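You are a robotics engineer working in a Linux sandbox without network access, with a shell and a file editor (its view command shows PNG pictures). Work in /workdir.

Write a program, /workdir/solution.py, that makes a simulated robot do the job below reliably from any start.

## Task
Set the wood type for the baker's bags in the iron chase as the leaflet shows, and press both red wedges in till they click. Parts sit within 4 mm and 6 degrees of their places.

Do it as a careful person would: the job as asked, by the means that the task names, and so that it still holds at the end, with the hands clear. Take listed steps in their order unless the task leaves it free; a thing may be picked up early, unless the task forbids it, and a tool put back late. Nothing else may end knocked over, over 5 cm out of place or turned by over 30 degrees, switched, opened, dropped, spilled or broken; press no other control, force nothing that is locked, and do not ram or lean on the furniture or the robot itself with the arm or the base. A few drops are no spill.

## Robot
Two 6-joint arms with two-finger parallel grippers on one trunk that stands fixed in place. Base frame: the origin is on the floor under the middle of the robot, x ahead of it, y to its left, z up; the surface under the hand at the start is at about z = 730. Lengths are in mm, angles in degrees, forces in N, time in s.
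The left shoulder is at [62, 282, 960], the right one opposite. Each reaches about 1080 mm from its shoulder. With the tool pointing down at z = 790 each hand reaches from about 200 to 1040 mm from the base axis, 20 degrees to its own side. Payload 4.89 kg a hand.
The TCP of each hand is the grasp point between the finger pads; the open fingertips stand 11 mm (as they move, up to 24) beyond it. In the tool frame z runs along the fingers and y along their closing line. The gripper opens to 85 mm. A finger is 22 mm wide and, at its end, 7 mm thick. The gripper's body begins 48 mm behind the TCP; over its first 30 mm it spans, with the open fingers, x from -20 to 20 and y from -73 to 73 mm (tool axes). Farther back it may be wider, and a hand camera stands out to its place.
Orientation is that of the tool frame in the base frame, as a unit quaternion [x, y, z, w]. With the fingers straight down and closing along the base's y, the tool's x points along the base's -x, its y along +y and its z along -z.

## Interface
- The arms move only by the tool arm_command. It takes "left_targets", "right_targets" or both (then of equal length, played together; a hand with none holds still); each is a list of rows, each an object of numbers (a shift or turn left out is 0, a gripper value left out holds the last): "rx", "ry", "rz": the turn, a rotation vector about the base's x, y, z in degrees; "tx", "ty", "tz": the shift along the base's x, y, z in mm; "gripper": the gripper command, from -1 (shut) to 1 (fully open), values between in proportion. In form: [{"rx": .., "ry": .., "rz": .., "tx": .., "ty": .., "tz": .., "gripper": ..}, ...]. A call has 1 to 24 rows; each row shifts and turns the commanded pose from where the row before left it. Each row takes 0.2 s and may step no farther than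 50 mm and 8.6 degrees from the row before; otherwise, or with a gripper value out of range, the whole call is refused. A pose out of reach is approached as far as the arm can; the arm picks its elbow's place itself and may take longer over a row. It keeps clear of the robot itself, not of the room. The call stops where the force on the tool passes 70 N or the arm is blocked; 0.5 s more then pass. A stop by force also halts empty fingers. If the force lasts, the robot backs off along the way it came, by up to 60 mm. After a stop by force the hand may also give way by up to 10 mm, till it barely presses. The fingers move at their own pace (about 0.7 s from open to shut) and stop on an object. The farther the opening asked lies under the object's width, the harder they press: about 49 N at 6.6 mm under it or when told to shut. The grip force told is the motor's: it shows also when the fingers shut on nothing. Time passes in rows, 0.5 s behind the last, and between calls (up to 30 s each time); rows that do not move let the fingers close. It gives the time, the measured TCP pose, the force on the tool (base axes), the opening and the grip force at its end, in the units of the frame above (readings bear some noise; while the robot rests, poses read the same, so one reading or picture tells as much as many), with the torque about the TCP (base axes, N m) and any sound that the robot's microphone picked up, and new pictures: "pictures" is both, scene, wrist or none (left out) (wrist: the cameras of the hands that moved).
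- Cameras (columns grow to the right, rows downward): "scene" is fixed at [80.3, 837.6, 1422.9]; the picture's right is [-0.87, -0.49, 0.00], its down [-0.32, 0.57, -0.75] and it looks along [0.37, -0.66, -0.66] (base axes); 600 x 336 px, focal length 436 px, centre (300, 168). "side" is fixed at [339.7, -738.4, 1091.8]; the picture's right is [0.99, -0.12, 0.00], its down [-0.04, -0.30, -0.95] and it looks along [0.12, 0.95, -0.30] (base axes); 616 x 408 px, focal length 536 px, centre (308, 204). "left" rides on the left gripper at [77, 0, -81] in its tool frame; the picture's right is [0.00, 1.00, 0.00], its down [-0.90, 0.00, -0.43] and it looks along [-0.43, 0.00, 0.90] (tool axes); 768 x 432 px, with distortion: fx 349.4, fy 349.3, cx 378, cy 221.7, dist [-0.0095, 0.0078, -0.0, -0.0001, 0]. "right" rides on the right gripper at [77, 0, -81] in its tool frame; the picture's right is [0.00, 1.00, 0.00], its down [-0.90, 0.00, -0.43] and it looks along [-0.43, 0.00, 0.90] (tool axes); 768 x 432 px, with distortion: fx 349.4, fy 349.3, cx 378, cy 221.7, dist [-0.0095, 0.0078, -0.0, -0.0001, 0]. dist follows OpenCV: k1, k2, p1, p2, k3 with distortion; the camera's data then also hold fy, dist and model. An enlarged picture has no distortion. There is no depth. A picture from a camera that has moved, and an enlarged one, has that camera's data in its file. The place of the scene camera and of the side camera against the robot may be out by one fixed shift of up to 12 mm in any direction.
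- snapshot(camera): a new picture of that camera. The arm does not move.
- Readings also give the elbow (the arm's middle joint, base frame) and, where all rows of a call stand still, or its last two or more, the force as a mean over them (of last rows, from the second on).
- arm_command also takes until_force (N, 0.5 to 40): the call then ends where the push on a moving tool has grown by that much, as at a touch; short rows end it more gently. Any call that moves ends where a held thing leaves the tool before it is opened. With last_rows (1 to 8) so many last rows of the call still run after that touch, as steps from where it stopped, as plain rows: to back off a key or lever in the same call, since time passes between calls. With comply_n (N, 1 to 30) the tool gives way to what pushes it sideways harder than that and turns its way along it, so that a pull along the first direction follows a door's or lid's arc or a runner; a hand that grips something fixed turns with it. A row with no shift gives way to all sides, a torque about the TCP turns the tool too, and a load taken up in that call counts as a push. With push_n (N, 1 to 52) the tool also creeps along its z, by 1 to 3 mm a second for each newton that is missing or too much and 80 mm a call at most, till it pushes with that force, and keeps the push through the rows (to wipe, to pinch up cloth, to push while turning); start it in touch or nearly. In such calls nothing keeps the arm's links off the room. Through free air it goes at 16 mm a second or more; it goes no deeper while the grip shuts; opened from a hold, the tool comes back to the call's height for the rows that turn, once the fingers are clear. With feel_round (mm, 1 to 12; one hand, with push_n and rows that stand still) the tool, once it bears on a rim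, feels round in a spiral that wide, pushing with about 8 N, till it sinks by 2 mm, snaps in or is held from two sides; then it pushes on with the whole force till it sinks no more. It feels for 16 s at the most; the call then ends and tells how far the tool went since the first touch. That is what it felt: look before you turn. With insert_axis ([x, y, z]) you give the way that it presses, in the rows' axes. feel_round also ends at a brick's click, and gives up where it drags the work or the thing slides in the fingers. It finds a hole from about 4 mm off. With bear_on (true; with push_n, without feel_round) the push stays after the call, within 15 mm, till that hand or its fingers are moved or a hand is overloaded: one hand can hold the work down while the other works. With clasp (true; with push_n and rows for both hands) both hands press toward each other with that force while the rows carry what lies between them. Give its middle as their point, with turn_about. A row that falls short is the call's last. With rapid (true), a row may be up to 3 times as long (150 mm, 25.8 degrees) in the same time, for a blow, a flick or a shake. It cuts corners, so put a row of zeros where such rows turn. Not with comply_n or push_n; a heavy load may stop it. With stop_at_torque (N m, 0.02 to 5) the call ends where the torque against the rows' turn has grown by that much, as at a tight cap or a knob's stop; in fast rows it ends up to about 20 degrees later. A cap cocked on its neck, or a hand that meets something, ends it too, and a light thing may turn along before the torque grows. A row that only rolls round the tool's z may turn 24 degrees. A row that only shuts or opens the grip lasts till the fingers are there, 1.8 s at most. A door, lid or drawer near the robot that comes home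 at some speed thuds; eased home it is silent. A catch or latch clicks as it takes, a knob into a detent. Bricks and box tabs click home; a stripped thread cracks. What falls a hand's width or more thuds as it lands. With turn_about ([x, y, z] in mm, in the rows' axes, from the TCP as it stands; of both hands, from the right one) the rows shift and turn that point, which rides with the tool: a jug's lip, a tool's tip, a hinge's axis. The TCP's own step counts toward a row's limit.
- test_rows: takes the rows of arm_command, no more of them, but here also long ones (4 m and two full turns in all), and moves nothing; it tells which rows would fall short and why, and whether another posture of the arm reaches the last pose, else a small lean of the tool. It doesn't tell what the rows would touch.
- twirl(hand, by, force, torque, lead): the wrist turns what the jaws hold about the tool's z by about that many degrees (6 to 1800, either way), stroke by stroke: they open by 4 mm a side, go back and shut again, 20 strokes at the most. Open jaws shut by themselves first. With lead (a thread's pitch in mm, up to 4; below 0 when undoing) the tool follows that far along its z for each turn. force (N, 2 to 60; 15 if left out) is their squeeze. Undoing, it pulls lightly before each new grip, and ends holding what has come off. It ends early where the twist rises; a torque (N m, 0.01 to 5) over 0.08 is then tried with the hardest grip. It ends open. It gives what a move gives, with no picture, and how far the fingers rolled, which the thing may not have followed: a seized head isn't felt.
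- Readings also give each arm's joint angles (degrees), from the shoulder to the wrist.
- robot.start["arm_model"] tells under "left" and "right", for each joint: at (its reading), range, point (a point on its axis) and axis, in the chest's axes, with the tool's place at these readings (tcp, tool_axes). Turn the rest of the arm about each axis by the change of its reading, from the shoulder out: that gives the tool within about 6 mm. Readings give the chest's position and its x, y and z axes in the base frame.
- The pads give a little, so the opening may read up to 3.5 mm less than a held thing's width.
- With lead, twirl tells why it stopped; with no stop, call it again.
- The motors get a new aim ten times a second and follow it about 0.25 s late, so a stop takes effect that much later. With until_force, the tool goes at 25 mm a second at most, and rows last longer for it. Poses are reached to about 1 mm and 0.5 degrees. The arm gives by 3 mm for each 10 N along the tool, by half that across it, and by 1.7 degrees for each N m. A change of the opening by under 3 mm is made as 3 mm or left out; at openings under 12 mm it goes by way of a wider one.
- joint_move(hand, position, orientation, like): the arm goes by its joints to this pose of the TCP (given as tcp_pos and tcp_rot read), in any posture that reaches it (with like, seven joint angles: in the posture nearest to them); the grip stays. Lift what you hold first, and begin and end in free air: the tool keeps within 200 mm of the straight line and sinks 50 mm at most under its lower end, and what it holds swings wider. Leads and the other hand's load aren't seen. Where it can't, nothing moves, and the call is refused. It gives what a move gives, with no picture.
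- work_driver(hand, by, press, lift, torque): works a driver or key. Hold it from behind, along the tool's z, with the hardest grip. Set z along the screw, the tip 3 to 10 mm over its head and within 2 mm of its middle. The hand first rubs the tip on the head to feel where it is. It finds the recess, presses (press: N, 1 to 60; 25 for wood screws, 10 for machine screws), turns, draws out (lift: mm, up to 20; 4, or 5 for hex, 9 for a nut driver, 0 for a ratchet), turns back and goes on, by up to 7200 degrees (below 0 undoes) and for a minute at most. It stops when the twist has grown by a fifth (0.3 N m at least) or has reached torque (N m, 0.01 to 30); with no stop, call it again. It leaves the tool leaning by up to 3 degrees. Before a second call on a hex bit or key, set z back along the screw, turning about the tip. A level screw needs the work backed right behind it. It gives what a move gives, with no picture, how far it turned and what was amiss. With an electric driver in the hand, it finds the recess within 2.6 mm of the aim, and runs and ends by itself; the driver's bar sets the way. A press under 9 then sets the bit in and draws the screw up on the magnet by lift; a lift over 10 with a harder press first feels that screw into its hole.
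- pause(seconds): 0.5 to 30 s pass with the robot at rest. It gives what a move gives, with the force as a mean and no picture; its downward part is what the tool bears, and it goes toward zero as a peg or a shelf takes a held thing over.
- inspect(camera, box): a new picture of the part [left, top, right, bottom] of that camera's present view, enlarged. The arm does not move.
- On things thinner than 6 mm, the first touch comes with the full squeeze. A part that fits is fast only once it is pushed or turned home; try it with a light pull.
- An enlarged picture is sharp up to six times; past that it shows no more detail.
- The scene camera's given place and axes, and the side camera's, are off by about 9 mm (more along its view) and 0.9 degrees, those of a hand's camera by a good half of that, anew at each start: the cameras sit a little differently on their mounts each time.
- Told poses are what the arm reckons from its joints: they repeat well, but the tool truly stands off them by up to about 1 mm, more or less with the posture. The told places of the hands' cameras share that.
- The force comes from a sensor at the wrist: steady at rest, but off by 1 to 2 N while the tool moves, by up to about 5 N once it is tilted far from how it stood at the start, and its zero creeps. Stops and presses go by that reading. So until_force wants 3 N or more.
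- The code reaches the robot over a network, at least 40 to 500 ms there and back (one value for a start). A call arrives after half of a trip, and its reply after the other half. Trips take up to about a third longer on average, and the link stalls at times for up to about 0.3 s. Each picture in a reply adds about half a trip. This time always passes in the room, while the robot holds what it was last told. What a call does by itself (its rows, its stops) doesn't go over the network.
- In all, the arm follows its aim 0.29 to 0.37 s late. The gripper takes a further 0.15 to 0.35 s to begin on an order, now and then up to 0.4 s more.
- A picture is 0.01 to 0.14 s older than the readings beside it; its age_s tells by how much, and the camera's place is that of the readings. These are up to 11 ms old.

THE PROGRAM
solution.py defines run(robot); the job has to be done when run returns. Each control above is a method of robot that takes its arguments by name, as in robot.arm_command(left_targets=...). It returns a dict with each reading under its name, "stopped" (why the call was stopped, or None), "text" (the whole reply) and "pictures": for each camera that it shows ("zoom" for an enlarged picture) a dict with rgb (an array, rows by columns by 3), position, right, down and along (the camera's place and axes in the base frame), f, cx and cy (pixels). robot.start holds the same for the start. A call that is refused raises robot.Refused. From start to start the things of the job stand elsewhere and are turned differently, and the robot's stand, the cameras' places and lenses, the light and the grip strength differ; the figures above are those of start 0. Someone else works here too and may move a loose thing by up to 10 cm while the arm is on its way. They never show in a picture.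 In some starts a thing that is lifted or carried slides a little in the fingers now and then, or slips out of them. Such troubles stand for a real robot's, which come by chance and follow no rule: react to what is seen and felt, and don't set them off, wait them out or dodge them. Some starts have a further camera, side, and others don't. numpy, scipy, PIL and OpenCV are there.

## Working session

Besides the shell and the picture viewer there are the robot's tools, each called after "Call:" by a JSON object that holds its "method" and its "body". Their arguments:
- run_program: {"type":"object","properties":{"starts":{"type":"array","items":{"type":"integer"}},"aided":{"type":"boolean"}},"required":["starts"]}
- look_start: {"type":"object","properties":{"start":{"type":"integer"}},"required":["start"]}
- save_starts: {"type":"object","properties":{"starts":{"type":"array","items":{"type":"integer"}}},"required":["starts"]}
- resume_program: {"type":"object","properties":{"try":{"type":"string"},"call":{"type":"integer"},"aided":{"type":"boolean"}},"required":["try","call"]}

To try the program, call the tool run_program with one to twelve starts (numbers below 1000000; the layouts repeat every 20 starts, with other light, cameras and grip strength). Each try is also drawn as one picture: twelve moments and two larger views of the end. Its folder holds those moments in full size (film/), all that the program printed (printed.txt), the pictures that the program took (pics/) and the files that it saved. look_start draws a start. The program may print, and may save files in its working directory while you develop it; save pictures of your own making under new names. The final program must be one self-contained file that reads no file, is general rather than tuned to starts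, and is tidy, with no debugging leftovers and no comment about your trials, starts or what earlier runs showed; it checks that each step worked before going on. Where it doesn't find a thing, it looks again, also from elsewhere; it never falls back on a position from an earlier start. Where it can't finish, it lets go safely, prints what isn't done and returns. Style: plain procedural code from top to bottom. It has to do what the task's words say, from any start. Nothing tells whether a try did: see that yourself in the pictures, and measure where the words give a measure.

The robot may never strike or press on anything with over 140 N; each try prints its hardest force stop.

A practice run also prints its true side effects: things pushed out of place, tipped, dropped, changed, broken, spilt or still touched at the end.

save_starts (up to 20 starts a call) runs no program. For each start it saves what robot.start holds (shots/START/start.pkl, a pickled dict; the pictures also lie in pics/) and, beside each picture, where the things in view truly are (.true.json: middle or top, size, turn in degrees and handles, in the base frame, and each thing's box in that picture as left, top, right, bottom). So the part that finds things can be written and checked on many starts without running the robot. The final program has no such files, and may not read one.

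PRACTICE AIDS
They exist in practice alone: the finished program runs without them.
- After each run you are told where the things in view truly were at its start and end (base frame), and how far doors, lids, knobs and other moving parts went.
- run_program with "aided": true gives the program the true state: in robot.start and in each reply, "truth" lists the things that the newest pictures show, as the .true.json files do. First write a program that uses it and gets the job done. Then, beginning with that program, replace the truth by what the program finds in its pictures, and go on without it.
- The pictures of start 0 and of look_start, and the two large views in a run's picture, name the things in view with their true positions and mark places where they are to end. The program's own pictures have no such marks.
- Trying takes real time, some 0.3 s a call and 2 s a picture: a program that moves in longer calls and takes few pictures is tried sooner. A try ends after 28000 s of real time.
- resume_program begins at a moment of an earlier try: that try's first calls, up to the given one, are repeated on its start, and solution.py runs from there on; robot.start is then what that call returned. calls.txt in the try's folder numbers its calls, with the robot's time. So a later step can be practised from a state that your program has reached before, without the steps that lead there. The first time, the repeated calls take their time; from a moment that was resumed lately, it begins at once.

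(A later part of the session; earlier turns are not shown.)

```bash
cd /workdir; cat dev/src/60_handle.py
```

```text
# ---------------------------------------------------------------- taking a part and putting it down

def look_at(job, xy, distance=190, turn=0):
    """A close picture of a place on the table, by the hand that is handiest; None if neither gets near."""
    point = np.r_[xy, job['table'] + 12]
    for hand in sorted(HANDS, key=lambda hand: norm(shoulder(job, hand) - point)):
        target = viewpoint(job, hand, point, arm_heading(job, hand, pointing(point, 0)) + turn, distance)
        if target is not None:
            reckon_by(job, hand)
            return look_from(job, hand, target, grip=85)
    return None


def look_round(job, xy, distance, turns):
    views = [view for view in (look_at(job, xy, distance, turn) for turn in turns) if view is not None]
    expect(views, 'I cannot get a look at the place')
    return views


def examine(job, view, kind, xy):
    """The pose of the part of that kind that rests near xy, or None. A block that has tumbled is seen all round."""
    views, rests = [view], resting_poses(kind)
    if kind in WIDTHS:
        likeness, letter, T = read_letter(view, xy, job['table'])[0]
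        T, quality = fit_lying(views, letter, T, (), 2, 6)
        trace('examine', kind, 'read', letter, likeness, quality, difference(T))
        if likeness > 0.72 and quality > 0.7:
            return T if letter == kind else None
        views += look_round(job, xy, 190, (-115, 115))
    grid = [span(10, 2), span(10, 2), [0], [0], [0], span(15, 3 if kind == 'strip' else 6)]
    guesses = [search(views, MODELS[kind], pose((*xy, job['table']), 'z', yaw) @ rest, np.eye(4), grid)
               for rest in rests for yaw in range(0, 360, 30)]
    fits = [fit_lying(views, kind, T) for T, _ in sorted(guesses, key=lambda guess: -guess[1])[:12]]
    T, quality = max(fits, key=lambda found: found[1])
    trace('examine', kind, [(round(q, 2), round(t[2, 2])) for t, q in fits], difference(T))
    if kind in WIDTHS and T[2, 2] > 0.7:
        readings = [read_letter(view, T[:2, 3], job['table'], 4)[0] for view in views]
        quality *= max(readings, key=lambda reading: reading[0])[1] == kind
    return T if quality > 0.62 else None


def find_part(job, kind):
    """Looks closely at the likeliest things until one is the part; looks the table over anew if none is."""
    family = 'block' if kind in WIDTHS else kind
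    for variant, doubt in enumerate((0.12, 0.12, 0.25, 2, 2)):
        if variant:
            chart_table(job, overview(job, variant))
        tried = []
        for _ in range(14):
            things = [thing for thing in job['things'] if thing['family'] == family
                      and thing['odds'].get(kind, -1) > -doubt and all(norm(thing['xy'] - xy) > 12 for xy in tried)]
            if not things:
                break
            xy = max(things, key=lambda thing: thing['odds'].get(kind, -1) - 0.05 * (not thing['whole'])
                     - norm(thing['xy'] - (520, 0)) / 2e4)['xy']
            tried.append(xy)
            view = look_at(job, xy)
            if view is None:
                continue
            note_things(job, view)
            for thing in [thing for thing in job['things'] if thing['family'] == family]:
                if norm(thing['xy'] - xy) < 30:
                    tried.append(thing['xy'])
                    T = examine(job, view, kind, thing['xy'])
                    if T is not None:
                        note_part(job, kind, T)
                        return T
    raise GiveUp(f'I cannot find the {name(kind)}')


def uppermost(across):
    """The direction nearest to straight up that is square to the one given."""
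    return unit((0, 0, 1) - across * across[2])


def top_grips(kind, T, axis, depth, aside=0):
    """Both grips from above (the tool's pose in the part's frame) that close along an axis, `depth` under the top."""
    up, grips = uppermost(T[:3, axis]), []
    height = extent(kind, up @ T[:3, :3]) / 2 - depth + fingertip(MODELS[kind]['size'][axis])
    for closing in (T[:3, axis], -T[:3, axis]):
        tool = pose(middle_of(kind, T) + height * up)
        tool[:3, :3] = np.column_stack([np.cross(up, closing), closing, -up])
        grips.append(inv(T) @ tool @ pose((aside, 0, 0)))
    return grips


def any_grips(kind, T):
    """All grips from above by which the part could be lifted, the surest first."""
    model, rated = MODELS[kind], []
    axes = [axis for axis in range(3) if abs(T[2, axis]) < 0.65 and model['size'][axis] < 60]
    asides = span(52.5, 17.5) if kind == 'strip' else span(14, 7)
    for axis, depth, aside in itertools.product(axes, (18, 14, 10, 8, 6, 4), asides):
        for grip in top_grips(kind, T, axis, depth, aside):
            pad = apply(grip, box(span(10, 2), [0], fingertip(model['size'][axis]) - np.arange(1, 20, 2)))
            area = 4 * (np.insert(pad, 3, 1, axis=1) @ model['planes'][0].T < 0).all(1).sum()
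            if area >= 40:
                rated.append((min(area, 200) - 100 * abs(aside / asides[0]) - 100 * abs(T[2, axis]) - depth, grip))
    return [grip for _, grip in sorted(rated, key=lambda pair: -pair[0])]


def fingers_fit(job, kind, T, grip, margin=6):
    """Whether the fingers, opened by `margin` more than the part is wide, have room beside it."""
    half = extent(kind, grip[:3, 1]) / 2
    outline = [(1.5, -1.5), (4.5, -1.5), (margin / 2 + 7.5, -1.5), (margin / 2 + 11.5, 7.5), (margin / 2 + 15, 19)]
    points = apply(T @ grip, [(x, side * (half + out), fingertip(2 * half) - up)
                              for x in span(12, 4) for side in (-1, 1) for out, up in outline])
    return ((points[:, 2] > surface(surroundings(job, middle_of(kind, T)), points[:, :2], job['table'])).all()
            and all(norm((T @ grip)[:3, 3] - snag[:3, 3]) > 3 or abs((T @ grip)[:3, 1] @ snag[:3, 1]) < 0.9
                    for snag in job['snags']))


def ease(job, hand, T, height_map):
    """How freely the hand stands at T; below zero where it doesn't get there or would touch something."""
    if not (reaches(job, hand, T) and reaches(job, hand, at_height(T, cruise(job)))):
        return -1
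    return min(headroom(job, hand, T, height_map) - 6, 20)


def choose_grip(job, grips, poses, height_map):
    """The hand and grip that serve best for a part at all of these poses, or None."""
    best, best_score = None, -np.inf
    for hand, grip in itertools.product(HANDS, grips):
        least = min(ease(job, hand, T @ grip, height_map) for T in poses)
        score = least - sum(norm(T[:3, 3] - shoulder(job, hand)) for T in poses) / 100
        if least >= 0 and score > best_score:
            best, best_score = (hand, grip), score
    return best


def take(job, hand, kind, T, grip, look=True):
    """Takes the part at T by that grip, after one more look from just above, and lifts it."""
    reckon_by(job, hand)
    width, margin = extent(kind, grip[:3, 1]), 12 if fingers_fit(job, kind, T, grip, 12) else 6
    back = pose(21 * uppermost((T @ grip)[:3, 1]))
    expect(travel(job, hand, at_height(back @ T @ grip, cruise(job)), grip=width + margin)
           and move(job, hand, back @ T @ grip, step=5, force=6, rest=2, picture=look),
           f'the way to the {name(kind)} is blocked')
    if look:
        view = last_view(job, hand)
        seen, quality = fit_lying([view], kind, T, (), 4, 6)
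        trace('take', kind, hand, quality, difference(inv(T) @ seen))
        expect(quality > 0.6 and (T[2, 2] < 0.9 or kind not in WIDTHS or letter_likeness(view, kind, seen) > 0.6),
               f'the {name(kind)} is no longer where it was')
        T = seen
        move(job, hand, back @ T @ grip)
    job['snags'].append(T @ grip)
    expect(move(job, hand, T @ grip, step=3, force=5), f'a finger came down on something at the {name(kind)}')
    set_opening(job, hand, max(width - 12, 0))
    trace('gripped', opening(job, hand), width, job['reading'][hand + '_grip_force'], difference(inv(T @ grip) @ tool_pose(job, hand)))
    if abs(opening(job, hand) - width + 1) > (3 if look else 7):
        let_go(job, hand, max(width, opening(job, hand)) + margin)
        raise Mishap(f'the fingers missed the {name(kind)}')
    lag = difference(inv(T @ grip) @ tool_pose(job, hand))
    job['held'] = dict(hand=hand, kind=kind, grip=grip @ offset(lag * (1, 0, 1, 0, 1, 0)), width=opening(job, hand),
                       balked=False)
    job['held']['t'] = job['reading']['t']  # trace
    job['snags'] = []
    forget(job, middle_of(kind, T), 10)
    rise(job, hand)


def let_go(job, hand, width):
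    job['held'] = None
    set_opening(job, hand, width)
    shift(job, hand, (0, 0, 12), step=4)
    rise(job, hand)


def measure_grip(job, view, others=()):
    """Measures how the part really sits in the fingers; tells whether the picture shows it."""
    held = job['held']
    model, tool = MODELS[held['kind']], view['tool']
    T = tool @ inv(held['grip'])
    best, quality = refit([view], model, about_middle(model, T, tool), [5, 0.3, 3, 0.1, 0.7, 0.2], others)
    for pitch in (0, -12, 12, -24, 24) if quality < 0.8 else ():
        start = about_middle(model, T, tool)([0, 0, 0, 0, pitch, 0])
        start, _ = search([view], model, start, tool, [span(12, 1), [0], span(6, 1.5), [0], span(6, 3), [0]], others)
        slid, slid_quality = fit([view], model, about_middle(model, start, tool), [5, 0.3, 2, 0.1, 3, 0.2], others)
        if slid_quality - 0.1 > quality:
            best, quality = slid, slid_quality - 0.1
    trace('in hand', quality, np.r_[apply(inv(tool) @ best, model['middle']) - apply(inv(tool) @ T, model['middle']), difference(inv(tool) @ best @ inv(T) @ tool)[3:]])
    if quality > 0.5:
        held['grip'] = inv(best) @ tool
    return quality > 0.5


def carry(job, T, height):
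    """Carries the held part to `height` over the pose T and gives a picture from there."""
    hand, tool = job['held']['hand'], T @ job['held']['grip']
    expect(travel(job, hand, at_height(tool, max(cruise(job), tool[2, 3] + height)))
           and move(job, hand, raised(tool, height), step=5, force=6, rest=2, picture=True), 'the way is blocked')
    return last_view(job, hand)


def put_down(job, T):
    """Sets the held part on the table at T. Where it lands too soon, another place is tried, but only once."""
    held = job['held']
    measure_grip(job, carry(job, T, 28))
    hand, tool = held['hand'], T @ held['grip']
    if move(job, hand, raised(tool, 25)) and move(job, hand, raised(tool, 4), step=4, force=5):
        feel(job, hand, (0, 0, -14))
    trace('down', difference(inv(tool) @ tool_pose(job, hand)))
    if tool_pose(job, hand)[2, 3] > tool[2, 3] + 9 and not held['balked']:
        job['top'][tuple(map_cells(T[:2, 3])[::-1])], held['balked'] = 0, True
        raise Mishap('something lies where the part was to go')
    note_part(job, held['kind'], T)
    let_go(job, hand, held['width'] + 12)


def put_back(job):
    """Sets the held part down on a bare place."""
    hand, kind, grip = (job['held'][key] for key in ('hand', 'kind', 'grip'))
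    rise(job, hand)
    spot = find_spot(job, hand, kind, nearest_rest(kind, tool_pose(job, hand) @ inv(grip)), grip)
    if spot is None:
        raise GiveUp(f'there is no room to put the {name(kind)} down')
    put_down(job, spot)


def find_spot(job, hand, kind, T, grip, suits=lambda T: True):
    """A pose on the bare table, the same way up as T, that the hand gets to with this grip and that suits."""
    height_map = heights(job)
    T = raised(T, job['table'] - apply(T, MODELS[kind]['corners'])[:, 2].min())
    for xy in free_spots(job, MODELS[kind]['size'].max() / 2 + 45):
        spots = [moved_to(kind, T, xy, turn) for turn in range(0, 360, 30)]
        spots.sort(key=lambda spot: awkwardness(job, hand, spot @ grip))
        for spot in spots:
            if ease(job, hand, spot @ grip, height_map) >= 0 and suits(spot):
                return spot
    return None


def awkwardness(job, hand, T):
    """How far the tool's yaw is from straight ahead or, if the tool leans far, from straight across."""
    yaw, pitch, _ = tool_angles(job, hand, T)
    return abs(abs(yaw - arm_heading(job, hand, T)) - 90 * (abs(pitch) > 25))


def set_aside(job, kind, T, suits=lambda T: True, look=True):
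    """Moves a part to a bare place from where the next step can be done."""
    height_map = heights(job)
    ways = (choose_grip(job, [grip], [T], height_map) for grip in any_grips(kind, T) if fingers_fit(job, kind, T, grip))
    for hand, grip in itertools.islice(filter(None, ways), 12):
        spot = find_spot(job, hand, kind, nearest_rest(kind, T), grip, suits)
        if spot is not None:
            take(job, hand, kind, T, grip, look)
            return put_down(job, spot)
    job['snags'] = []
    raise Mishap(f'the {name(kind)} lies where I cannot take it')


def slanted_grip(kind, T):
    """The grip for a quarter turn that brings the part's foot down, or nearer to that, and the turned pose."""
    foot = -T[:3, 2] if T[2, 2] > -0.5 else T[:3, int(kind == 'wedge')]
    corners, middle = apply(T, MODELS[kind]['corners']), middle_of(kind, T)
    tips = middle + foot * ((corners - middle) @ foot).max() - 12.5 * foot
    tips[2] = max(corners[:, 2].min() + 8, corners[:, 2].max() - 13)
    across = np.cross((0, 0, 1), foot)
    tool = pointing(tips, heading(foot), -33) @ pose((0, 0, -fingertip(extent(kind, across @ T[:3, :3]))))
    return inv(T) @ tool, pose(middle) @ offset(np.r_[0, 0, 0, 90 * unit(across)]) @ pose(-middle) @ T


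def turn_up(job, kind, T):
    """Gives a part that doesn't stand on its foot a quarter turn, by a slanted grip."""
    height_map = heights(job)

    def way_at(T):
        grip, _ = slanted_grip(kind, T)
        way = choose_grip(job, [grip], [T], height_map)
        return way if way and awkwardness(job, way[0], T @ grip) < 50 else None

    if way_at(T) is None or not fingers_fit(job, kind, T, way_at(T)[1]):
        return set_aside(job, kind, T, way_at)
    hand, grip = way_at(T)
    spot = find_spot(job, hand, kind, slanted_grip(kind, T)[1], grip)
    if spot is None:
        raise GiveUp(f'there is no room to turn the {name(kind)}')
    take(job, hand, kind, T, grip)
    put_down(job, spot)
```

```bash
cd /workdir; cat dev/src/70_set.py dev/src/80_recover.py dev/src/90_run.py
```

```text
# ---------------------------------------------------------------- setting the type

def leaflet_order():
    """The parts in the order of the leaflet, each with its place in the chase."""
    order, y = [], HEAD_Y
    for word in ('FRESH', 'BREAD'):
        x = INNER_X
        for letter in word:
            order.append((letter, pose((x - WIDTHS[letter] / 2, y - BLOCK_DEPTH / 2, 0))))
            x -= WIDTHS[letter]
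        order.append(('strip', pose((0, y - BLOCK_DEPTH - STRIP_SIDE / 2, 0))))
        y -= BLOCK_DEPTH + STRIP_SIDE
    return order + [('wedge', pose((x, NOTCH_Y + WEDGE_THICK / 2, 0))) for x in (NOTCH_X, -NOTCH_X)]


ORDER = leaflet_order()
FIRST_STRIP, LAST_STRIP = 5, 11


def misplacement(job, index, T):
    """The shift and turn by which a part at T is off the place with that index."""
    kind, place = ORDER[index]
    return min((difference(inv(job['chase'] @ place) @ twin) for twin in twins(kind, T)), key=norm)


def measure_chase(job, views, loose=()):
    """Measures the chase's place as the hand that took the pictures reckons it now; tells whether it is seen."""
    model = MODELS['chase']
    reckon_by(job, views[0]['hand'])
    T, quality = fit(views, model, about_middle(model, job['chase'], np.eye(4)), [2, 2, 0.12, 0.03, 0.03, 1],
                     forme(job)[1:] + list(loose), (1.2,))
    trace('chase', quality, difference(inv(job['chase']) @ T))
    if quality > 0.55:
        job['chase'] = pose((*T[:2, 3], job['chase'][2, 3]), 'z', heading(T[:, 0]))
    return quality > 0.55


def measure_parts(job, views, loose=(), shift=0):
    """Measures the parts set in the chase anew, searching `shift` round them; gives the indices of those seen."""
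    seen = []
    for index, (kind, P) in enumerate(job['set']):
        last, others = job['chase'] @ P, forme(job, index) + list(loose)
        near = [view for view in views if len(visible_edges(view, MODELS[kind], last, others)['points']) > 40]
        fits = [fit_lying(near, kind, last, others)]
        if near and shift and fits[0][1] < 0.7:
            fits.append(fit_lying(near, kind, last, others, shift, 2 * shift))
        T, quality = max(fits, key=lambda found: found[1])
        if quality > 0.6:
            T = inv(job['chase']) @ T
            job['set'][index] = kind, pose((*T[:2, 3], P[2, 3]), 'z', heading(T[:, 0]))
            seen.append(index)
    trace('set', ' '.join('%s(%.1f %.1f %.1f)' % (k[0] + '?' * (i not in seen), *difference(inv(Q) @ P)[[0, 1, 5]]) for i, ((k, P), (_, Q)) in enumerate(zip(job['set'], ORDER))))
    return seen


def chase_way(job, direction):
    return job['chase'][:3, :3] @ direction


def held_pose(job):
    """The held part's pose in the chase."""
    return inv(job['chase']) @ tool_pose(job, job['held']['hand']) @ inv(job['held']['grip'])


def tips_over_foot(job):
    """How high the fingertips' lowest corner is over the foot of the held part."""
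    tip = fingertip(job['held']['width'])
    return apply(job['held']['grip'], [(-11, 0, tip), (11, 0, tip)])[:, 2].min()


def hold_at(job, P, **options):
    """Moves the held part to a pose in the chase."""
    return move(job, job['held']['hand'], job['chase'] @ P @ job['held']['grip'], **options)


def hover(job, place):
    """Brings the held part over its place, and measures it and the forme from there."""
    view = carry(job, job['chase'] @ place, 29)
    held, planned = job['held'], job['held']['grip']
    expect(measure_grip(job, view, forme(job)), 'the part has shifted in the fingers')
    slid = difference(held['grip'] @ inv(planned))
    expect(abs(slid[2]) < 3.5 and norm(slid[3:]) < 8, 'the part has slid in the fingers')
    in_hand = [(MODELS[held['kind']], view['tool'] @ inv(held['grip']))]
    if not measure_chase(job, [view], in_hand) and job['checked'] != len(job['set']):
        job['disturbed'] = True
        raise Mishap('the chase does not seem to be where it was')
    measure_parts(job, [view], in_hand)


def corners_set(job, indices):
    return np.vstack([apply(job['set'][i][1], MODELS[job['set'][i][0]]['corners']) for i in indices])


def lower(job, xy, height):
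    """Lowers the held part at xy to a height over the chase's floor, or to a touch; gives the height reached."""
    hold_at(job, pose((*xy, max(held_pose(job)[2, 3], height))), step=5, rest=1)
    hold_at(job, pose((*xy, height)), step=1.5, force=4)
    trace('lower', np.array(xy), height, '->', difference(held_pose(job)), job['reading']['stopped'])
    return held_pose(job)[2, 3]


def lower_between(job, xy, height, sidesteps):
    """Lowers the held part, stepping aside where it lands on something.

    `sidesteps` gives the step to take for the height of the landing and the number of the attempt.
    """
    aim = np.array(xy, float)
    for attempt in range(6):
        reached = lower(job, aim, height)
        if reached < height + 2.5:
            return
        shift(job, job['held']['hand'], (0, 0, 3))
        aim = aim + sidesteps(reached, attempt)
    job['stray'], job['disturbed'] = (job['chase'] @ held_pose(job))[:2, 3], True
    raise Mishap('the part does not go down into its place')


def to_and_fro(step):
    return lambda reached, attempt: (step * (attempt + 1) * (-1) ** attempt, 0)


def slide(job, hand, direction, reach):
    """Slides along a direction in the chase until everything ahead is closed up; tells whether it is."""
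    touched = feel(job, hand, chase_way(job, np.array(direction) * reach), step=0.7)
    trace('slide', direction, touched, difference(inv(job['chase']) @ tool_pose(job, hand))[:3], job['reading'][hand + '_ft_force'])
    return touched


def set_block(job):
    """Lowers the held block near its place and slides it up to the line above and to its neighbour."""
    index, hand, half = len(job['set']), job['held']['hand'], WIDTHS[job['held']['kind']] / 2
    first_line = index < FIRST_STRIP
    beside = corners_set(job, [index - 1])[:, 0].min() if index % 6 else INNER_X
    above = HEAD_Y if first_line else corners_set(job, [FIRST_STRIP])[:, 1].min()
    gap = min(3, (beside - 2 * half + INNER_X) / 2)
    height = max(0.8, (WALL if first_line else STRIP_SIDE) + 1.5 - tips_over_foot(job))

    def sidesteps(reached, attempt):
        return (-0.8, -0.4) if reached > 17 else (0.8 if index % 6 else -0.8, -0.4)

    lower_between(job, (beside - half - gap, above - BLOCK_DEPTH / 2 - 3), height, sidesteps)
    left = ORDER[index][1][:3, 3] - held_pose(job)[:3, 3]
    if slide(job, hand, (0, 1, 0), left[1] + 6):
        shift(job, hand, chase_way(job, (0, -0.5, 0)))
    slide(job, hand, (1, 0, 0), left[0] + 6)


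def set_strip(job):
    """Lowers the held strip near its line.

    There is no room for fingers beside the last strip. It is slid up to its line over the walls, one end is
    dipped into the slot and slid up to the side wall, and from there it drops in.
    """
    index, hand = len(job['set']), job['held']['hand']
    line = corners_set(job, range(index - 5, index))[:, 1].min() - STRIP_SIDE / 2
    if index == FIRST_STRIP:
        return lower_between(job, (0, line - 19), 0.3, to_and_fro(0.9))
    height = max(BLOCK_HEIGHT + 2.5 - tips_over_foot(job), WALL + 1.5)
    lower_between(job, (-4, line - 2), height, to_and_fro(0.9))
    slide(job, hand, (0, 1, 0), ORDER[index][1][1, 3] - line + 8)
    over = (-4, held_pose(job)[1, 3] - 1.3, height)
    hold_at(job, pose(over), rest=1)
    expect(hold_at(job, pose(over, 'y', 5.5), step=0.8, force=4) and slide(job, hand, (1, 0, 0), 11),
           'the strip does not dip into its slot')
    shift(job, hand, chase_way(job, (-0.8, 0, 0)), rest=2)
    trace('strip at', difference(held_pose(job)))


def set_wedge(job):
    """Lowers the held wedge into its notch until it bears."""
    x = ORDER[len(job['set'])][1][0, 3]
    lower_between(job, (x, NOTCH_Y + 7), max(3, STRIP_SIDE + 1.5 - tips_over_foot(job)), to_and_fro(0.6))


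def push(job, start, direction, reach):
    """Comes down with shut fingers, clear of a point in the chase, and slides along a direction past that point."""
    grips = [pointing(np.add(start, (0, 0, fingertip(0))) - 17 * np.array(direction), heading(direction) + turn)
             for turn in (-90, 90)]
    way = choose_grip(job, grips, [job['chase']], heights(job))
    expect(way, 'I cannot reach the chase with shut fingers')
    hand = way[0]
    reckon_by(job, hand)
    tool = job['chase'] @ way[1]
    if travel(job, hand, at_height(tool, cruise(job)), grip=0) and move(job, hand, tool, step=4, force=5):
        slide(job, hand, direction, reach + 10)
        shift(job, hand, chase_way(job, -2 * np.array(direction)))
    rise(job, hand)


def setting_grips(index, T):
    """The grips with which a part can be set: the fingers have to stay over the walls and the parts beside it.

    A strip is taken a little off its middle, so that the camera sees both of its ends.
    """
    kind = ORDER[index][0]
    if kind == 'strip':
        return top_grips(kind, T, 1, 10 if index == FIRST_STRIP else 5, -4)
    return top_grips(kind, T, 0, 7) if kind == 'wedge' else top_grips(kind, T, 1, 10)


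def count_as_set(job, T):
    """Counts the next part as set if its pose T is near enough to its place; tells whether it is."""
    kind, place = ORDER[len(job['set'])]
    error = misplacement(job, len(job['set']), T)
    trace('error', kind, error)
    if (abs(error) > ((2.5, 2.5, 4, 14, 2.5, 2.5) if kind == 'strip' else (2.5, 2.5, 3, 6, 6, 5))).any():
        return False
    job['set'].append((kind, place @ pose((*error[:2], 1.3 * (kind == 'wedge')), 'z', error[5])))
    return True


def pinpoint(job, kind, xy):
    """The pose of a part that lies near xy, any way up, from three close pictures; None if they show none."""
    views, model, bodies = look_round(job, xy, 235, (-100, 0, 100)), MODELS[kind], surroundings(job)
    T, share = locate(views, kind, bodies, job['table'], xy, 35)
    fits = [fit(views, model, about_middle(model, start, np.eye(4)), [5] * 6, bodies, (4, 3, 1.6))
            for start in (T, nearest_rest(kind, T))]
    sharp, quality = max(fits, key=lambda found: found[1])
    trace('pinpoint', kind, share, difference(inv(job['chase']) @ T), 'edges', [round(q, 2) for _, q in fits], difference(inv(T) @ sharp))
    return None if share < 0.1 else sharp if quality > 0.5 else T


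def confirm(job, hand, kind, near):
    """Looks whether the part just let go, at the pose `near`, sits in its place."""
    model, yaw = MODELS[kind], tool_angles(job, hand, job['aim'][hand])[0]
    if kind == 'strip':
        T = pinpoint(job, kind, near[:2, 3])
    else:
        target = viewpoint(job, hand, near[:3, 3], yaw, 205, (0, 10, -12))
        view = look_from(job, hand, job['aim'][hand] if target is None else target, grip=85)
        measure_chase(job, [view], [(model, near)])
        measure_parts(job, [view], [(model, near)])
        T, _ = fit_lying([view], kind, near, forme(job), 2, 3)
        T, quality = refit([view], model, about_middle(model, T, job['chase']), [5, 5, 1, 0.3, 0.3, 5], forme(job))
        trace('confirm', kind, quality)
        T = T if quality > 0.6 else None
    if T is None or not count_as_set(job, T):
        job['stray'] = near[:2, 3]
        raise Mishap(f'the {name(kind)} does not seem to sit in its place')


def set_next(job):
    """One step towards setting the next part of the leaflet."""
    index = len(job['set'])
    kind, place = ORDER[index]
    T = find_part(job, kind)
    if T[2, 2] < 0.7:
        return turn_up(job, kind, T)
    height_map = heights(job)

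    def way_at(T):
        return choose_grip(job, setting_grips(index, T), [T, job['chase'] @ place], height_map)

    if way_at(T) is None or not fingers_fit(job, kind, T, way_at(T)[1]):
        return set_aside(job, kind, T, way_at)
    hand, grip = way_at(T)
    take(job, hand, kind, T, grip)
    hover(job, place)
    dict(strip=set_strip, wedge=set_wedge).get(kind, set_block)(job)
    near = pose((*held_pose(job)[:2, 3], 1.3 * (kind == 'wedge')))
    let_go(job, hand, extent(kind, grip[:3, 1]) + 6)
    if index == FIRST_STRIP:
        push(job, (0, near[1, 3] - STRIP_SIDE / 2, 7), (0, 1, 0), place[1, 3] - near[1, 3] + 6)
    confirm(job, hand, kind, job['chase'] @ (place if kind == 'strip' else near))


def press_wedge(job, index):
    """Presses a wedge down with shut fingers, harder and harder until it clicks."""
    job['presses'][index] = job['presses'].get(index, 0) + 1
    place = at_height(job['set'][index][1], 0)
    grips = [pointing((0, 0, WEDGE_HEIGHT + fingertip(0)), yaw) for yaw in (90, 270)]
    way = choose_grip(job, grips, [job['chase'] @ place], heights(job))
    expect(way, 'I cannot reach the wedge to press it')
    hand = way[0]
    reckon_by(job, hand)
    tool = job['chase'] @ place @ way[1]
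    expect(travel(job, hand, at_height(tool, cruise(job)), grip=0), 'the way to the wedge is blocked')
    touched = not move(job, hand, raised(tool, 6), step=4, force=5) or feel(job, hand, (0, 0, -10))
    trace('touch', touched, difference(inv(tool) @ tool_pose(job, hand)))
    for force in (15, 27, 39, 47, 52) if touched else ():
        command(job, hand, [dict(tx=0)] * 8, push_n=force)
        trace('press', force, difference(inv(tool) @ tool_pose(job, hand)), job['reading'][hand + '_ft_force'], job['reading']['stopped'])
        if job['clicked']:
            break
    job['aim'][hand] = tool_pose(job, hand)
    rise(job, hand)
    expect(job['clicked'], 'the wedge did not click')
    job['locked'].add(index)
    job['clicked'] = False


# ---------------------------------------------------------------- when a part has fallen

def find_stray(job, kind, xy):
    """The rough pose of a part that fell near xy, or None. The chase is searched first."""
    views = look_round(job, xy, 290, (-45, 45))
    for centre, radius in ((job['chase'][:2, 3], 125), (xy, 170)):
        if norm(centre - xy) < 260:
            T, share = locate(views, kind, surroundings(job), job['table'], centre, radius)
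            trace('stray', kind, radius, share, difference(T), 'from', middle_of(kind, T)[:2] - xy)
            if share > 0.12:
                return T
    return None


def lies_free(job, kind, T):
    """Whether the part has nothing but bare table under and round it."""
    model = MODELS[kind]
    room = apply(T, model['middle'] + box(*(span(size / 2 + 12, 5) for size in model['size'])))
    return (surface(surroundings(job), room[:, :2], job['table']) <= job['table']).all()


def sweep_in(job, T):
    """Sweeps a strip off the wall that it hangs on, or up to its line; tells whether it lay near enough for that."""
    index = len(job['set'])
    error, foot = misplacement(job, index, T), ORDER[index][1][1, 3] - STRIP_SIDE / 2
    if abs(error[0]) > 25 or not -25 < error[1] < 3 or abs(error[5]) > 12 or error[2] > WALL + 5:
        return False
    corners, over = apply(inv(job['chase']) @ T, MODELS['strip']['corners']), STRIP_SIDE + 1.5
    x, y, _ = corners[corners[:, 1].argmin()]
    if y < FOOT_Y - 1 or error[2] < 4 or abs(error[0]) < 0.8:
        push(job, (np.clip(x, -25, 25), y, 7 if index == FIRST_STRIP else over), (0, 1, 0), foot + 3 - y)
    else:
        side = np.sign(error[0])
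        x, y, _ = corners[corners[:, 0] * side > 0].mean(0)
        push(job, (x + side, min(y, foot + 1.5), over), (-side, 0, 0), abs(x) - LINE_LENGTH / 2 + 3)
    return True


def recover(job):
    """Looks for the part that went astray, and fetches it out if it lies in the chase or on other things."""
    kind = ORDER[len(job['set'])][0]
    T = find_stray(job, kind, job['stray'])
    if T is not None and lies_free(job, kind, T):
        note_part(job, kind, T)
    elif T is not None:
        job['stray'] = middle_of(kind, T)[:2]
        job['disturbed'] |= in_chase(job, job['stray'], 30)
        T = pinpoint(job, kind, job['stray'])
        if T is not None and not count_as_set(job, T):
            if kind == 'strip' and sweep_in(job, T):
                return
            set_aside(job, kind, T, look=False)
    job['stray'] = None


def find_chase_again(job):
    """Looks from high up whether the chase has been moved, and where to."""
    views = look_round(job, job['chase'][:2, 3], 340, (-40, 40))
    grid = [span(120, 6), span(120, 6), [0], [0], [0], span(16, 4)]
    T, _ = search(views, MODELS['chase'], job['chase'], np.eye(4), grid, forme(job)[1:], 4)
    T, quality = fit_lying(views, 'chase', T, forme(dict(job, chase=T))[1:], 6, 4)
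    change = pose((*T[:2, 3], job['chase'][2, 3]), 'z', heading(T[:, 0])) @ inv(job['chase'])
    trace('again', quality, difference(inv(job['chase']) @ T))
    if quality > 0.55:
        job['found'] = {hand: change @ chase for hand, chase in job['found'].items()}
        reckon_by(job, views[0]['hand'])


def look_forme_over(job):
    """Measures the chase and all that is set; gives the indices of the parts that are not seen in their places."""
    for last_look in (False, True):
        views = look_round(job, job['chase'][:2, 3], 225, (-90, 0, 90))
        if measure_chase(job, views) or last_look:
            break
        find_chase_again(job)
    seen = measure_parts(job, views, shift=12)
    errors = [misplacement(job, index, job['chase'] @ P) for index, (_, P) in enumerate(job['set'])]
    return [index for index, off in enumerate(errors) if index not in seen or norm(off[:2]) > 4 or abs(off[5]) > 6]


def straighten(job):
    """Looks the forme over after a mishap in it, and closes the open line up if that was knocked apart."""
    job['disturbed'], job['checked'] = False, len(job['set'])
    look_forme_over(job)
    if job['set'] and job['set'][-1][0] in WIDTHS:
        (kind, P), place = job['set'][-1], ORDER[len(job['set']) - 1][1]
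        end = corners_set(job, [-1])[:, 0].min()
        gap = place[0, 3] - WIDTHS[kind] / 2 - end
        if gap > 1.5:
            push(job, (end, P[1, 3], WALL + 1.5), (1, 0, 0), gap + 3)
            look_forme_over(job)


# ---------------------------------------------------------------- the job

def survey(job):
    """Finds the chase, measures both cameras by it and lists the loose things."""
    table, mounts = job['table'], job['mount']
    for attempt in range(4):
        job['table'], job['mount'] = table, dict(mounts)
        views = overview(job, attempt)
        job['chase'] = find_chase(views, table)
        if job['chase'] is not None and all(measure_camera(job, hand, 0.13 * attempt) for hand in HANDS):
            if norm(job['found']['left'][:3, 3] - job['found']['right'][:3, 3]) < 4:
                return chart_table(job, views)
    raise GiveUp('I cannot get a good look at the chase')


def next_step(job):
    """Does what is due next; tells whether nothing is left to do."""
    loose_wedges = [index for index in range(LAST_STRIP + 1, len(job['set']))
                    if index not in job['locked'] and job['presses'].get(index, 0) < 3]
    if job['held']:
        put_back(job)
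    elif job['stray'] is not None:
        recover(job)
    elif job['disturbed']:
        straighten(job)
    elif loose_wedges:
        press_wedge(job, loose_wedges[0])
    elif len(job['set']) < len(ORDER):
        set_next(job)
    else:
        job['amiss'] = look_forme_over(job)
        return True
    return False


def work(job):
    survey(job)
    progress, steps = None, 0
    while True:
        now = len(job['set']), len(job['locked'])
        progress, steps = now, steps + 1 if now == progress else 0
        if steps > 30:
            raise GiveUp('the same step keeps going wrong')
        try:
            if next_step(job):
                return
        except Mishap as mishap:
            print(f'Trying again: {mishap}.')
            trace('MISHAP', mishap)


def clear_away(job):
    """Puts down what is still held, if need be where it is, and takes both hands clear."""
    for way in (put_back, put_back, set_down_here):
        if job['held']:
            with contextlib.suppress(GiveUp, Mishap):
                way(job)
    for hand in HANDS:
        park(job, hand)


def set_down_here(job):
    held = job['held']
    feel(job, held['hand'], (0, 0, job['table'] - job['aim'][held['hand']][2, 3]), step=3)
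    let_go(job, held['hand'], held['width'] + 8)


def report(job):
    undone = [f'the {name(kind)} (part {index + 1}) is not {"set" if index >= len(job["set"]) else "seen in its place"}'
              for index, (kind, _) in enumerate(ORDER) if index >= len(job['set']) or index in job['amiss']]
    undone += [f'wedge {index - LAST_STRIP} has not clicked in'
               for index in range(LAST_STRIP + 1, len(ORDER)) if index not in job['locked']]
    print('Not done: ' + '; '.join(undone) + '.' if undone else 'FRESH BREAD is set, and both wedges have clicked in.')
    trace('END', undone)


def run_job(robot):
    job = begin(robot)
    try:
        work(job)
    except (GiveUp, robot.Refused) as reason:
        print(f'Giving up: {reason}.')
        trace('GIVEUP', reason)
    clear_away(job)
    report(job)
```

```bash
cd /workdir; cat dev/src/50_survey.py; cat dev/lib.py dev/rec.py dev/runner.py dev/ed.py
```

```text
# ---------------------------------------------------------------- knowing the table

MAP_CELL = 4
MAP_X, MAP_Y = np.arange(100, 1300, MAP_CELL), np.arange(-950, 950, MAP_CELL)


def begin(robot):
    job = dict(robot=robot, reading=robot.start, table=730.0, aim={}, mount={}, gains={}, found={},
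               chase=None, things=[], set=[], held=None, stray=None, snags=[], disturbed=False, checked=None,
               clicked=False, presses={}, locked=set(), amiss=[])
    for hand in HANDS:
        picture = robot.start['pictures'][hand]
        job['aim'][hand] = tool_pose(job, hand)
        job['gains'][hand] = white_balance(picture)
        lever = picture['position'] - job['aim'][hand][:3, 3]
        job['mount'][hand] = pose([lever @ picture[axis] for axis in ('right', 'down', 'along')])
    return job


def overview(job, variant=0):
    """Pictures of the whole table from high up; each variant takes them from other places."""
    views = []
    dx, dy, yaw = ((0, 0, 0), (-40, -110, -20), (40, 110, 20))[variant % 3]
    for hand in HANDS:
        rise(job, hand, 100)
    for hand in HANDS:
        for x, pitch in ((460, 18), (680, 8)):
            target = pointing((x + dx, (290 + dy) * SIDE[hand], job['table'] + 330), yaw * SIDE[hand], pitch)
            move(job, hand, target, grip=85, rest=2, picture=True)
            views.append(last_view(job, hand))
        park(job, hand)
    return views


def solve_mount(job, hand, sightings):
    """Sets the camera's mount and the chase's place to agree with all sightings; gives the misfit."""
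    def unpack(x):
        return job['mount'][hand] @ offset(x[:6]), pose((*x[6:8], 0)) @ job['chase'] @ pose(axes='z', angles=x[8])

    def errors(x):
        mount, chase = unpack(x)
        return [edge_errors(view, view['told'] @ mount, chase, *rest) for view, *rest in sightings]

    x, spreads = np.zeros(9), np.array([20, 20, 20, 2, 2, 2, 50, 50, 20])
    for loss in ('linear', 'cauchy'):
        x = least_squares(lambda y: np.concatenate(errors(y) + [y / spreads]), x, loss=loss, f_scale=0.5).x
    misfit = max(np.median(abs(left)) for left in errors(x))
    if misfit < 0.6:
        job['mount'][hand], job['chase'] = unpack(x)
    return misfit


def sight_chase(view, near):
    """The chase's edge points as a picture from a camera not yet measured shows them, or None."""
    model = MODELS['chase']
    start, _ = search([view], model, near, np.eye(4), [span(21, 3), span(21, 3), [0], [0], [0], span(4, 2)], width=2.5)
    T, quality = fit([view], model, about_middle(model, start, np.eye(4)), [10, 10, 10, 1.5, 1.5, 5], (), (5, 3, 1.6))
    edges = visible_edges(view, model, T)
    return sighting(view, edges, T, 0.8) if quality > 0.5 and len(edges['points']) > 100 else None


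def reckon_by(job, hand):
    """Each arm reckons places a little differently; this takes the chase and the table as one of them found them."""
    job['chase'] = job['found'][hand]
    job['table'] = job['chase'][2, 3] - PLATE


def measure_camera(job, hand, skew=0):
    """Measures how the camera sits on the hand, by views of the chase from all round and a touch on its floor."""
    sightings, middle = [], job['chase'][:3, 3]
    ahead = arm_heading(job, hand, pointing(middle, 0))
    for turn, distance in ((-150, 205), (-75, 240), (150, 205), (75, 190), (0, 200)):
        target = viewpoint(job, hand, middle, ahead + turn * (1 - skew), distance + 100 * skew)
        if target is not None:
            sightings.append(sight_chase(look_from(job, hand, target, grip=85), job['chase']))
    sightings = [seen for seen in sightings if seen]
    if len(sightings) < 4 or solve_mount(job, hand, sightings) >= 0.6:
        return False
    home = unit((shoulder(job, hand) - middle) * (1, 1, 0))
    over = pointing(job['chase'][:3, 3] + 25 * home + (0, 0, fingertip(0) + 6), ahead)
    if not travel(job, hand, at_height(over, cruise(job)), grip=0):
        return False
    if not move(job, hand, over, step=5, force=5):
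        shift(job, hand, (0, 0, 4))
    touched = feel(job, hand, (0, 0, -22))
    floor = tool_pose(job, hand)[2, 3] - fingertip(0)
    rise(job, hand)
    if touched:
        job['chase'] = at_height(job['chase'], floor)
        misfit = solve_mount(job, hand, sightings)
        job['found'][hand] = job['chase']
        reckon_by(job, hand)
        trace('camera', hand, difference(job['mount'][hand]), 'chase', difference(job['chase']), 'misfit', misfit, len(sightings))
    return touched


def in_chase(job, xy, margin=0):
    return (abs(apply(inv(job['chase']), (*xy, job['table']))[:2]) < np.add((OUTER_X, OUTER_Y), margin)).all()


def note_things(job, view):
    """Brings the list of loose things up to date with a picture."""
    eye = view['pose'][:3, 3]
    for thing in list(job['things']):
        shade, shown = plan(view, pose((*thing['xy'], job['table'] + 12)), span(8, 2), span(8, 2))
        if shown.all() and is_table(shade).mean() > 0.9:
            forget(job, thing['xy'], 1)
    for blob in blobs(view, job['table']):
        blob['range'] = norm(np.r_[blob['xy'], job['table']] - eye) + norm(blob['xy'] - eye[:2]) + 900 * ~blob['whole']
        if in_chase(job, blob['xy'], 8) or any(
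                thing['family'] == blob['family'] and thing['range'] < blob['range'] + 60
                and norm(thing['xy'] - blob['xy']) < (12 if blob['whole'] else 70) for thing in job['things']):
            continue
        new = identify(view, blob, job['table'])
        job['things'] = new + [thing for thing in job['things'] if thing['family'] != blob['family'] or all(
            norm(thing['xy'] - other['xy']) > (22 if thing['whole'] else 70) for other in new)]


def note_part(job, kind, T):
    """Enters a part whose pose is known in the list of loose things."""
    xy = middle_of(kind, T)[:2]
    forget(job, xy)
    job['things'].append(dict(family='block' if kind in WIDTHS else kind, xy=xy, whole=True, range=0,
                              kind=kind, pose=T, odds={kind: 0.1}))


def forget(job, xy, radius=18):
    job['things'] = [thing for thing in job['things'] if norm(thing['xy'] - xy[:2]) > radius]


def forme(job, without=None):
    """The chase and the parts set in it, as bodies that hide one another."""
    return [(MODELS['chase'], job['chase'])] + [(MODELS[kind], job['chase'] @ P)
                                               for index, (kind, P) in enumerate(job['set']) if index != without]


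def surroundings(job, part=None):
    """The forme and the loose things as bodies, but for the thing whose middle is at `part`."""
    return forme(job) + [(MODELS[thing['kind']], thing['pose']) for thing in job['things']
                         if part is None or norm(thing['xy'] - part[:2]) > 10]


def chart_table(job, views):
    """Lists the loose things, and maps where the table is bare and what stands at its back."""
    job['things'], green = [], np.zeros((len(MAP_Y), len(MAP_X)), np.uint8)
    for view in views:
        view['pose'] = view['told'] @ job['mount'][view['hand']]
        note_things(job, view)
        shade, shown = plan(view, pose((0, 0, job['table'])), MAP_X, MAP_Y)
        green |= shown & is_table(shade) & (shade[..., 2] > 0.1)
    green = cv2.morphologyEx(green, cv2.MORPH_OPEN, disc(1))
    cv2.fillConvexPoly(green, map_cells(apply(job['chase'], box((-95, 95), (-90, 90), [0]))[[0, 1, 3, 2]]), 1)
    job['top'] = cv2.morphologyEx(green, cv2.MORPH_CLOSE, disc(10))
    tall = np.uint8((job['top'] == 0) & (MAP_X > job['chase'][0, 3]))
    job['tall'] = np.clip(1.9 * MAP_CELL * cv2.distanceTransform(tall, cv2.DIST_L2, 3), 70 * tall, 290)


def map_cells(points):
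    cells = np.int32(np.round((np.asarray(points)[..., :2] - (MAP_X[0], MAP_Y[0])) / MAP_CELL))
    return np.clip(cells, 0, (len(MAP_X) - 1, len(MAP_Y) - 1)).astype(np.int32)


def heights(job):
    """A map of how high things stand over the table."""
    low = np.zeros_like(job['tall'])
    for thing in job['things']:
        if thing['family'] == 'strip':
            ends = map_cells(apply(thing['pose'], [(-62, 0, 0), (62, 0, 0)]))
            cv2.line(low, *map(tuple, ends), STRIP_SIDE, 6)
        else:
            cv2.circle(low, tuple(map_cells(thing['xy'])), 7, 28, -1)
    outline = map_cells(apply(job['chase'], box((-92, 92), (-86, 86), [0]))[[0, 1, 3, 2]])
    return np.maximum(cv2.fillConvexPoly(low, outline, PLATE + BLOCK_HEIGHT), job['tall'])


def headroom(job, hand, T, height_map):
    """The least height of the hand and wrist, fingers aside, over what stands under them."""
    shell = 60 * unit(box((-1, 0, 1), (-1, 0, 1), (-1, 0)))
    first, second = wrist_joints(job, hand, T)
    points = np.vstack([apply(T, HAND_OUTLINE), first + shell, (first + second) / 2 + shell, second + shell])
    cells = map_cells(points)
    return (points[:, 2] - job['table'] - height_map[cells[:, 1], cells[:, 0]]).min()


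def free_spots(job, radius):
    """Bare places on the table with `radius` of room, those handiest for both hands first."""
    room = cv2.distanceTransform(np.uint8((job['top'] > 0) & (heights(job) == 0)), cv2.DIST_L2, 3) * MAP_CELL
    rows, columns = np.nonzero(room[::8, ::8] > radius)
    spots = np.column_stack([MAP_X[::8][columns], MAP_Y[::8][rows]])
    return spots[np.argsort(norm((spots - (520, 0)) * (1.5, 1), axis=1))][:60]
import glob,os,sys,pickle,json
_here=os.path.dirname(os.path.abspath(__file__))
for _f in sorted(glob.glob(_here+'/src/*.py')):
    exec(compile(open(_f).read(),_f,'exec'))
np.set_printoptions(precision=2,suppress=True,linewidth=200)
def tool_of(s,h):
    T=pose(s[h+'_tcp_pos']);T[:3,:3]=Rotation.from_quat(s[h+'_tcp_rot']).as_matrix();return T
def draw(view,items,others=(),im=None):
    if im is None: im=np.clip(view['rgb'],0,255).astype('u1').copy()
    for kind,T in items:
        e=visible_edges(view,MODELS[kind],T,others)
        if len(e['points'])==0: continue
        seen,found=match_edges(view,e,T,.8)
        err=abs(edge_errors(view,view['pose'],T,e,seen))
        for q,f,r in zip(project(view,apply(T,e['points'])),found,err):
            cv2.circle(im,tuple((q*16).astype(int)),16,(0,255,255) if f and r<max(.55,.9/e['scale']) else (255,0,255),-1,cv2.LINE_AA,4)
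    return im
def sheet(ims,cols,name='out/a.png',sc=1):
    H=max(i.shape[0] for i in ims);W=max(i.shape[1] for i in ims);rows=(len(ims)+cols-1)//cols
    M=np.zeros((rows*H,cols*W,3),np.uint8)
    for k,i in enumerate(ims):
        r,c=divmod(k,cols);M[r*H:r*H+i.shape[0],c*W:c*W+i.shape[1]]=i
    if sc!=1:M=cv2.resize(M,None,fx=sc,fy=sc,interpolation=cv2.INTER_AREA if sc<1 else cv2.INTER_CUBIC)
    cv2.imwrite(name,M[...,::-1])
def truth(i):
    T={}
    for c in ['scene','side','left','right']:
        for t in json.load(open(f'/workdir/shots/{i}/pics/000_{c}.true.json'))['things']: T[(t['name'],tuple(t['centre']))]=t
    out=[]
    for t in T.values():
        n=t['name'];k=n.split()[1].upper() if n.startswith('letter') else n.split()[-1]
        out.append((k,np.array(t['centre']),t['yaw']))
    return out
class Stop(Exception): pass
def load(run):
    d=sorted(glob.glob(f'/workdir/runs/{run}*'),key=len)[0];L=pickle.load(open(d+'/rec.pkl','rb'))
    fs={h:sorted(glob.glob(d+f'/pics/*_{h}.png'),key=lambda f:int(os.path.basename(f).split('_')[0])) for h in('left','right','scene','side','zoom')}
    for e in L:
        for h,p in (e[2].get('pictures') or {}).items():
            if fs[h]: p['file']=fs[h].pop(0)
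    return L
def pixels(r):
    for p in (r.get('pictures') or {}).values():
        if 'file' in p and 'rgb' not in p: p['rgb']=cv2.imread(p['file'])[...,::-1].copy()
    return r
class Fake:
    def __init__(s,L,until=None): s.L=L;s.i=0;s.start=pixels(L[0][2]);s.until=until or len(L)-1;s.Refused=Stop
    def __getattr__(s,name):
        def call(**kw):
            if s.i>=s.until: raise Stop
            s.i+=1;return pixels(s.L[s.i][2])
        return call
def job_at(L,call,robot=None,before=True):
    """the job as it was before that call (with that call's reply as the reading)"""
    j=dict(L[call if before else call+1][3]);j['robot']=robot or Fake(L);j['reading']=pixels(L[call][2]);return j
def view_at(L,call):
    j=job_at(L,call);h=[k for k in j['reading']['pictures']][0]
    return j,last_view(j,h)
def zoomed(view,kind,T,others=(),half=40,k=5,gain=1.4):
    c=project(view,apply(T,MODELS[kind]['middle']));o=np.int32(c)-half
    im=cv2.warpAffine(np.uint8(np.clip(view['rgb']*gain,0,255)),np.float32([[k,0,-o[0]*k+(k-1)/2],[0,k,-o[1]*k+(k-1)/2]]),(2*half*k,2*half*k),flags=cv2.INTER_CUBIC)
    e=visible_edges(view,MODELS[kind],T,others)
    if len(e['points']):
        seen,found=match_edges(view,e,T,.8);err=abs(edge_errors(view,view['pose'],T,e,seen))
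        for q,f,r in zip(project(view,apply(T,e['points'])),found,err):
            cv2.circle(im,tuple((((q-o)*k+(k-1)/2)*16).astype(int)),18,(0,255,255) if f and r<max(.55,.9/e['scale']) else (255,0,255) if f else (255,255,0),-1,cv2.LINE_AA,4)
    return im
def resumed(robot,run,call):
    j=dict(load(run)[call+1][3]);j['robot']=robot;j['reading']=robot.start
    robot.start=dict(robot.start,arm_model=load(run)[0][2]['arm_model']);return j
import pickle,time,copy,sys
class Rec:
    """records replies (without pixels) and the job's state before each call"""
    def __init__(s,robot):
        s.robot=robot;s.start=robot.start;s.Refused=robot.Refused;s.log=[('start',{},s.strip(robot.start),None)]
    def strip(s,r):
        r=dict(r)
        if r.get('pictures'): r['pictures']={k:{a:b for a,b in p.items() if a!='rgb'} for k,p in r['pictures'].items()}
        return r
    def state(s):
        f=sys._getframe(2)
        while f and 'job' not in f.f_locals: f=f.f_back
        if not f: return None
        j=f.f_locals['job']
        return {k:(v if k in('top','tall') else copy.deepcopy(v)) for k,v in j.items() if k not in('robot','reading')}
    def __getattr__(s,name):
        f=getattr(s.robot,name)
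        def call(**kw):
            st=s.state();r=f(**kw);s.log.append((name,kw,s.strip(r),st));return r
        return call
    def save(s): pickle.dump(s.log,open('rec.pkl','wb'))
import sys,traceback,time
sys.path.insert(0,'/workdir/dev')
import lib
from rec import Rec
def go(robot,f):
    r=Rec(robot);r.lines=[];lib.REC=r;t=time.time()
    try: f(r)
    except Exception:
        e=traceback.format_exc();r.lines.append(e);print(e[-600:])
    finally:
        r.lines.append('real %.0f cpu %.0f'%(time.time()-t,time.process_time()))
        r.save();open('trace.txt','w').write('\n'.join(r.lines)+'\n')
import re
def sub(f,a,b):
    s=open('/workdir/dev/src/'+f).read()
    assert s.count(a)>=1,(f,a)
    open('/workdir/dev/src/'+f,'w').write(s.replace(a,b))
def fn(f,name,new):
    s=open('/workdir/dev/src/'+f).read()+'\n\n'
    m=re.search(r'^def %s\(.*?\n\n\n+'%name,s,flags=re.S|re.M); assert m,name
    s=s[:m.start()]+(new.strip('\n')+'\n\n\n' if new else '')+s[m.end():]
    open('/workdir/dev/src/'+f,'w').write(s.rstrip('\n')+'\n')
```

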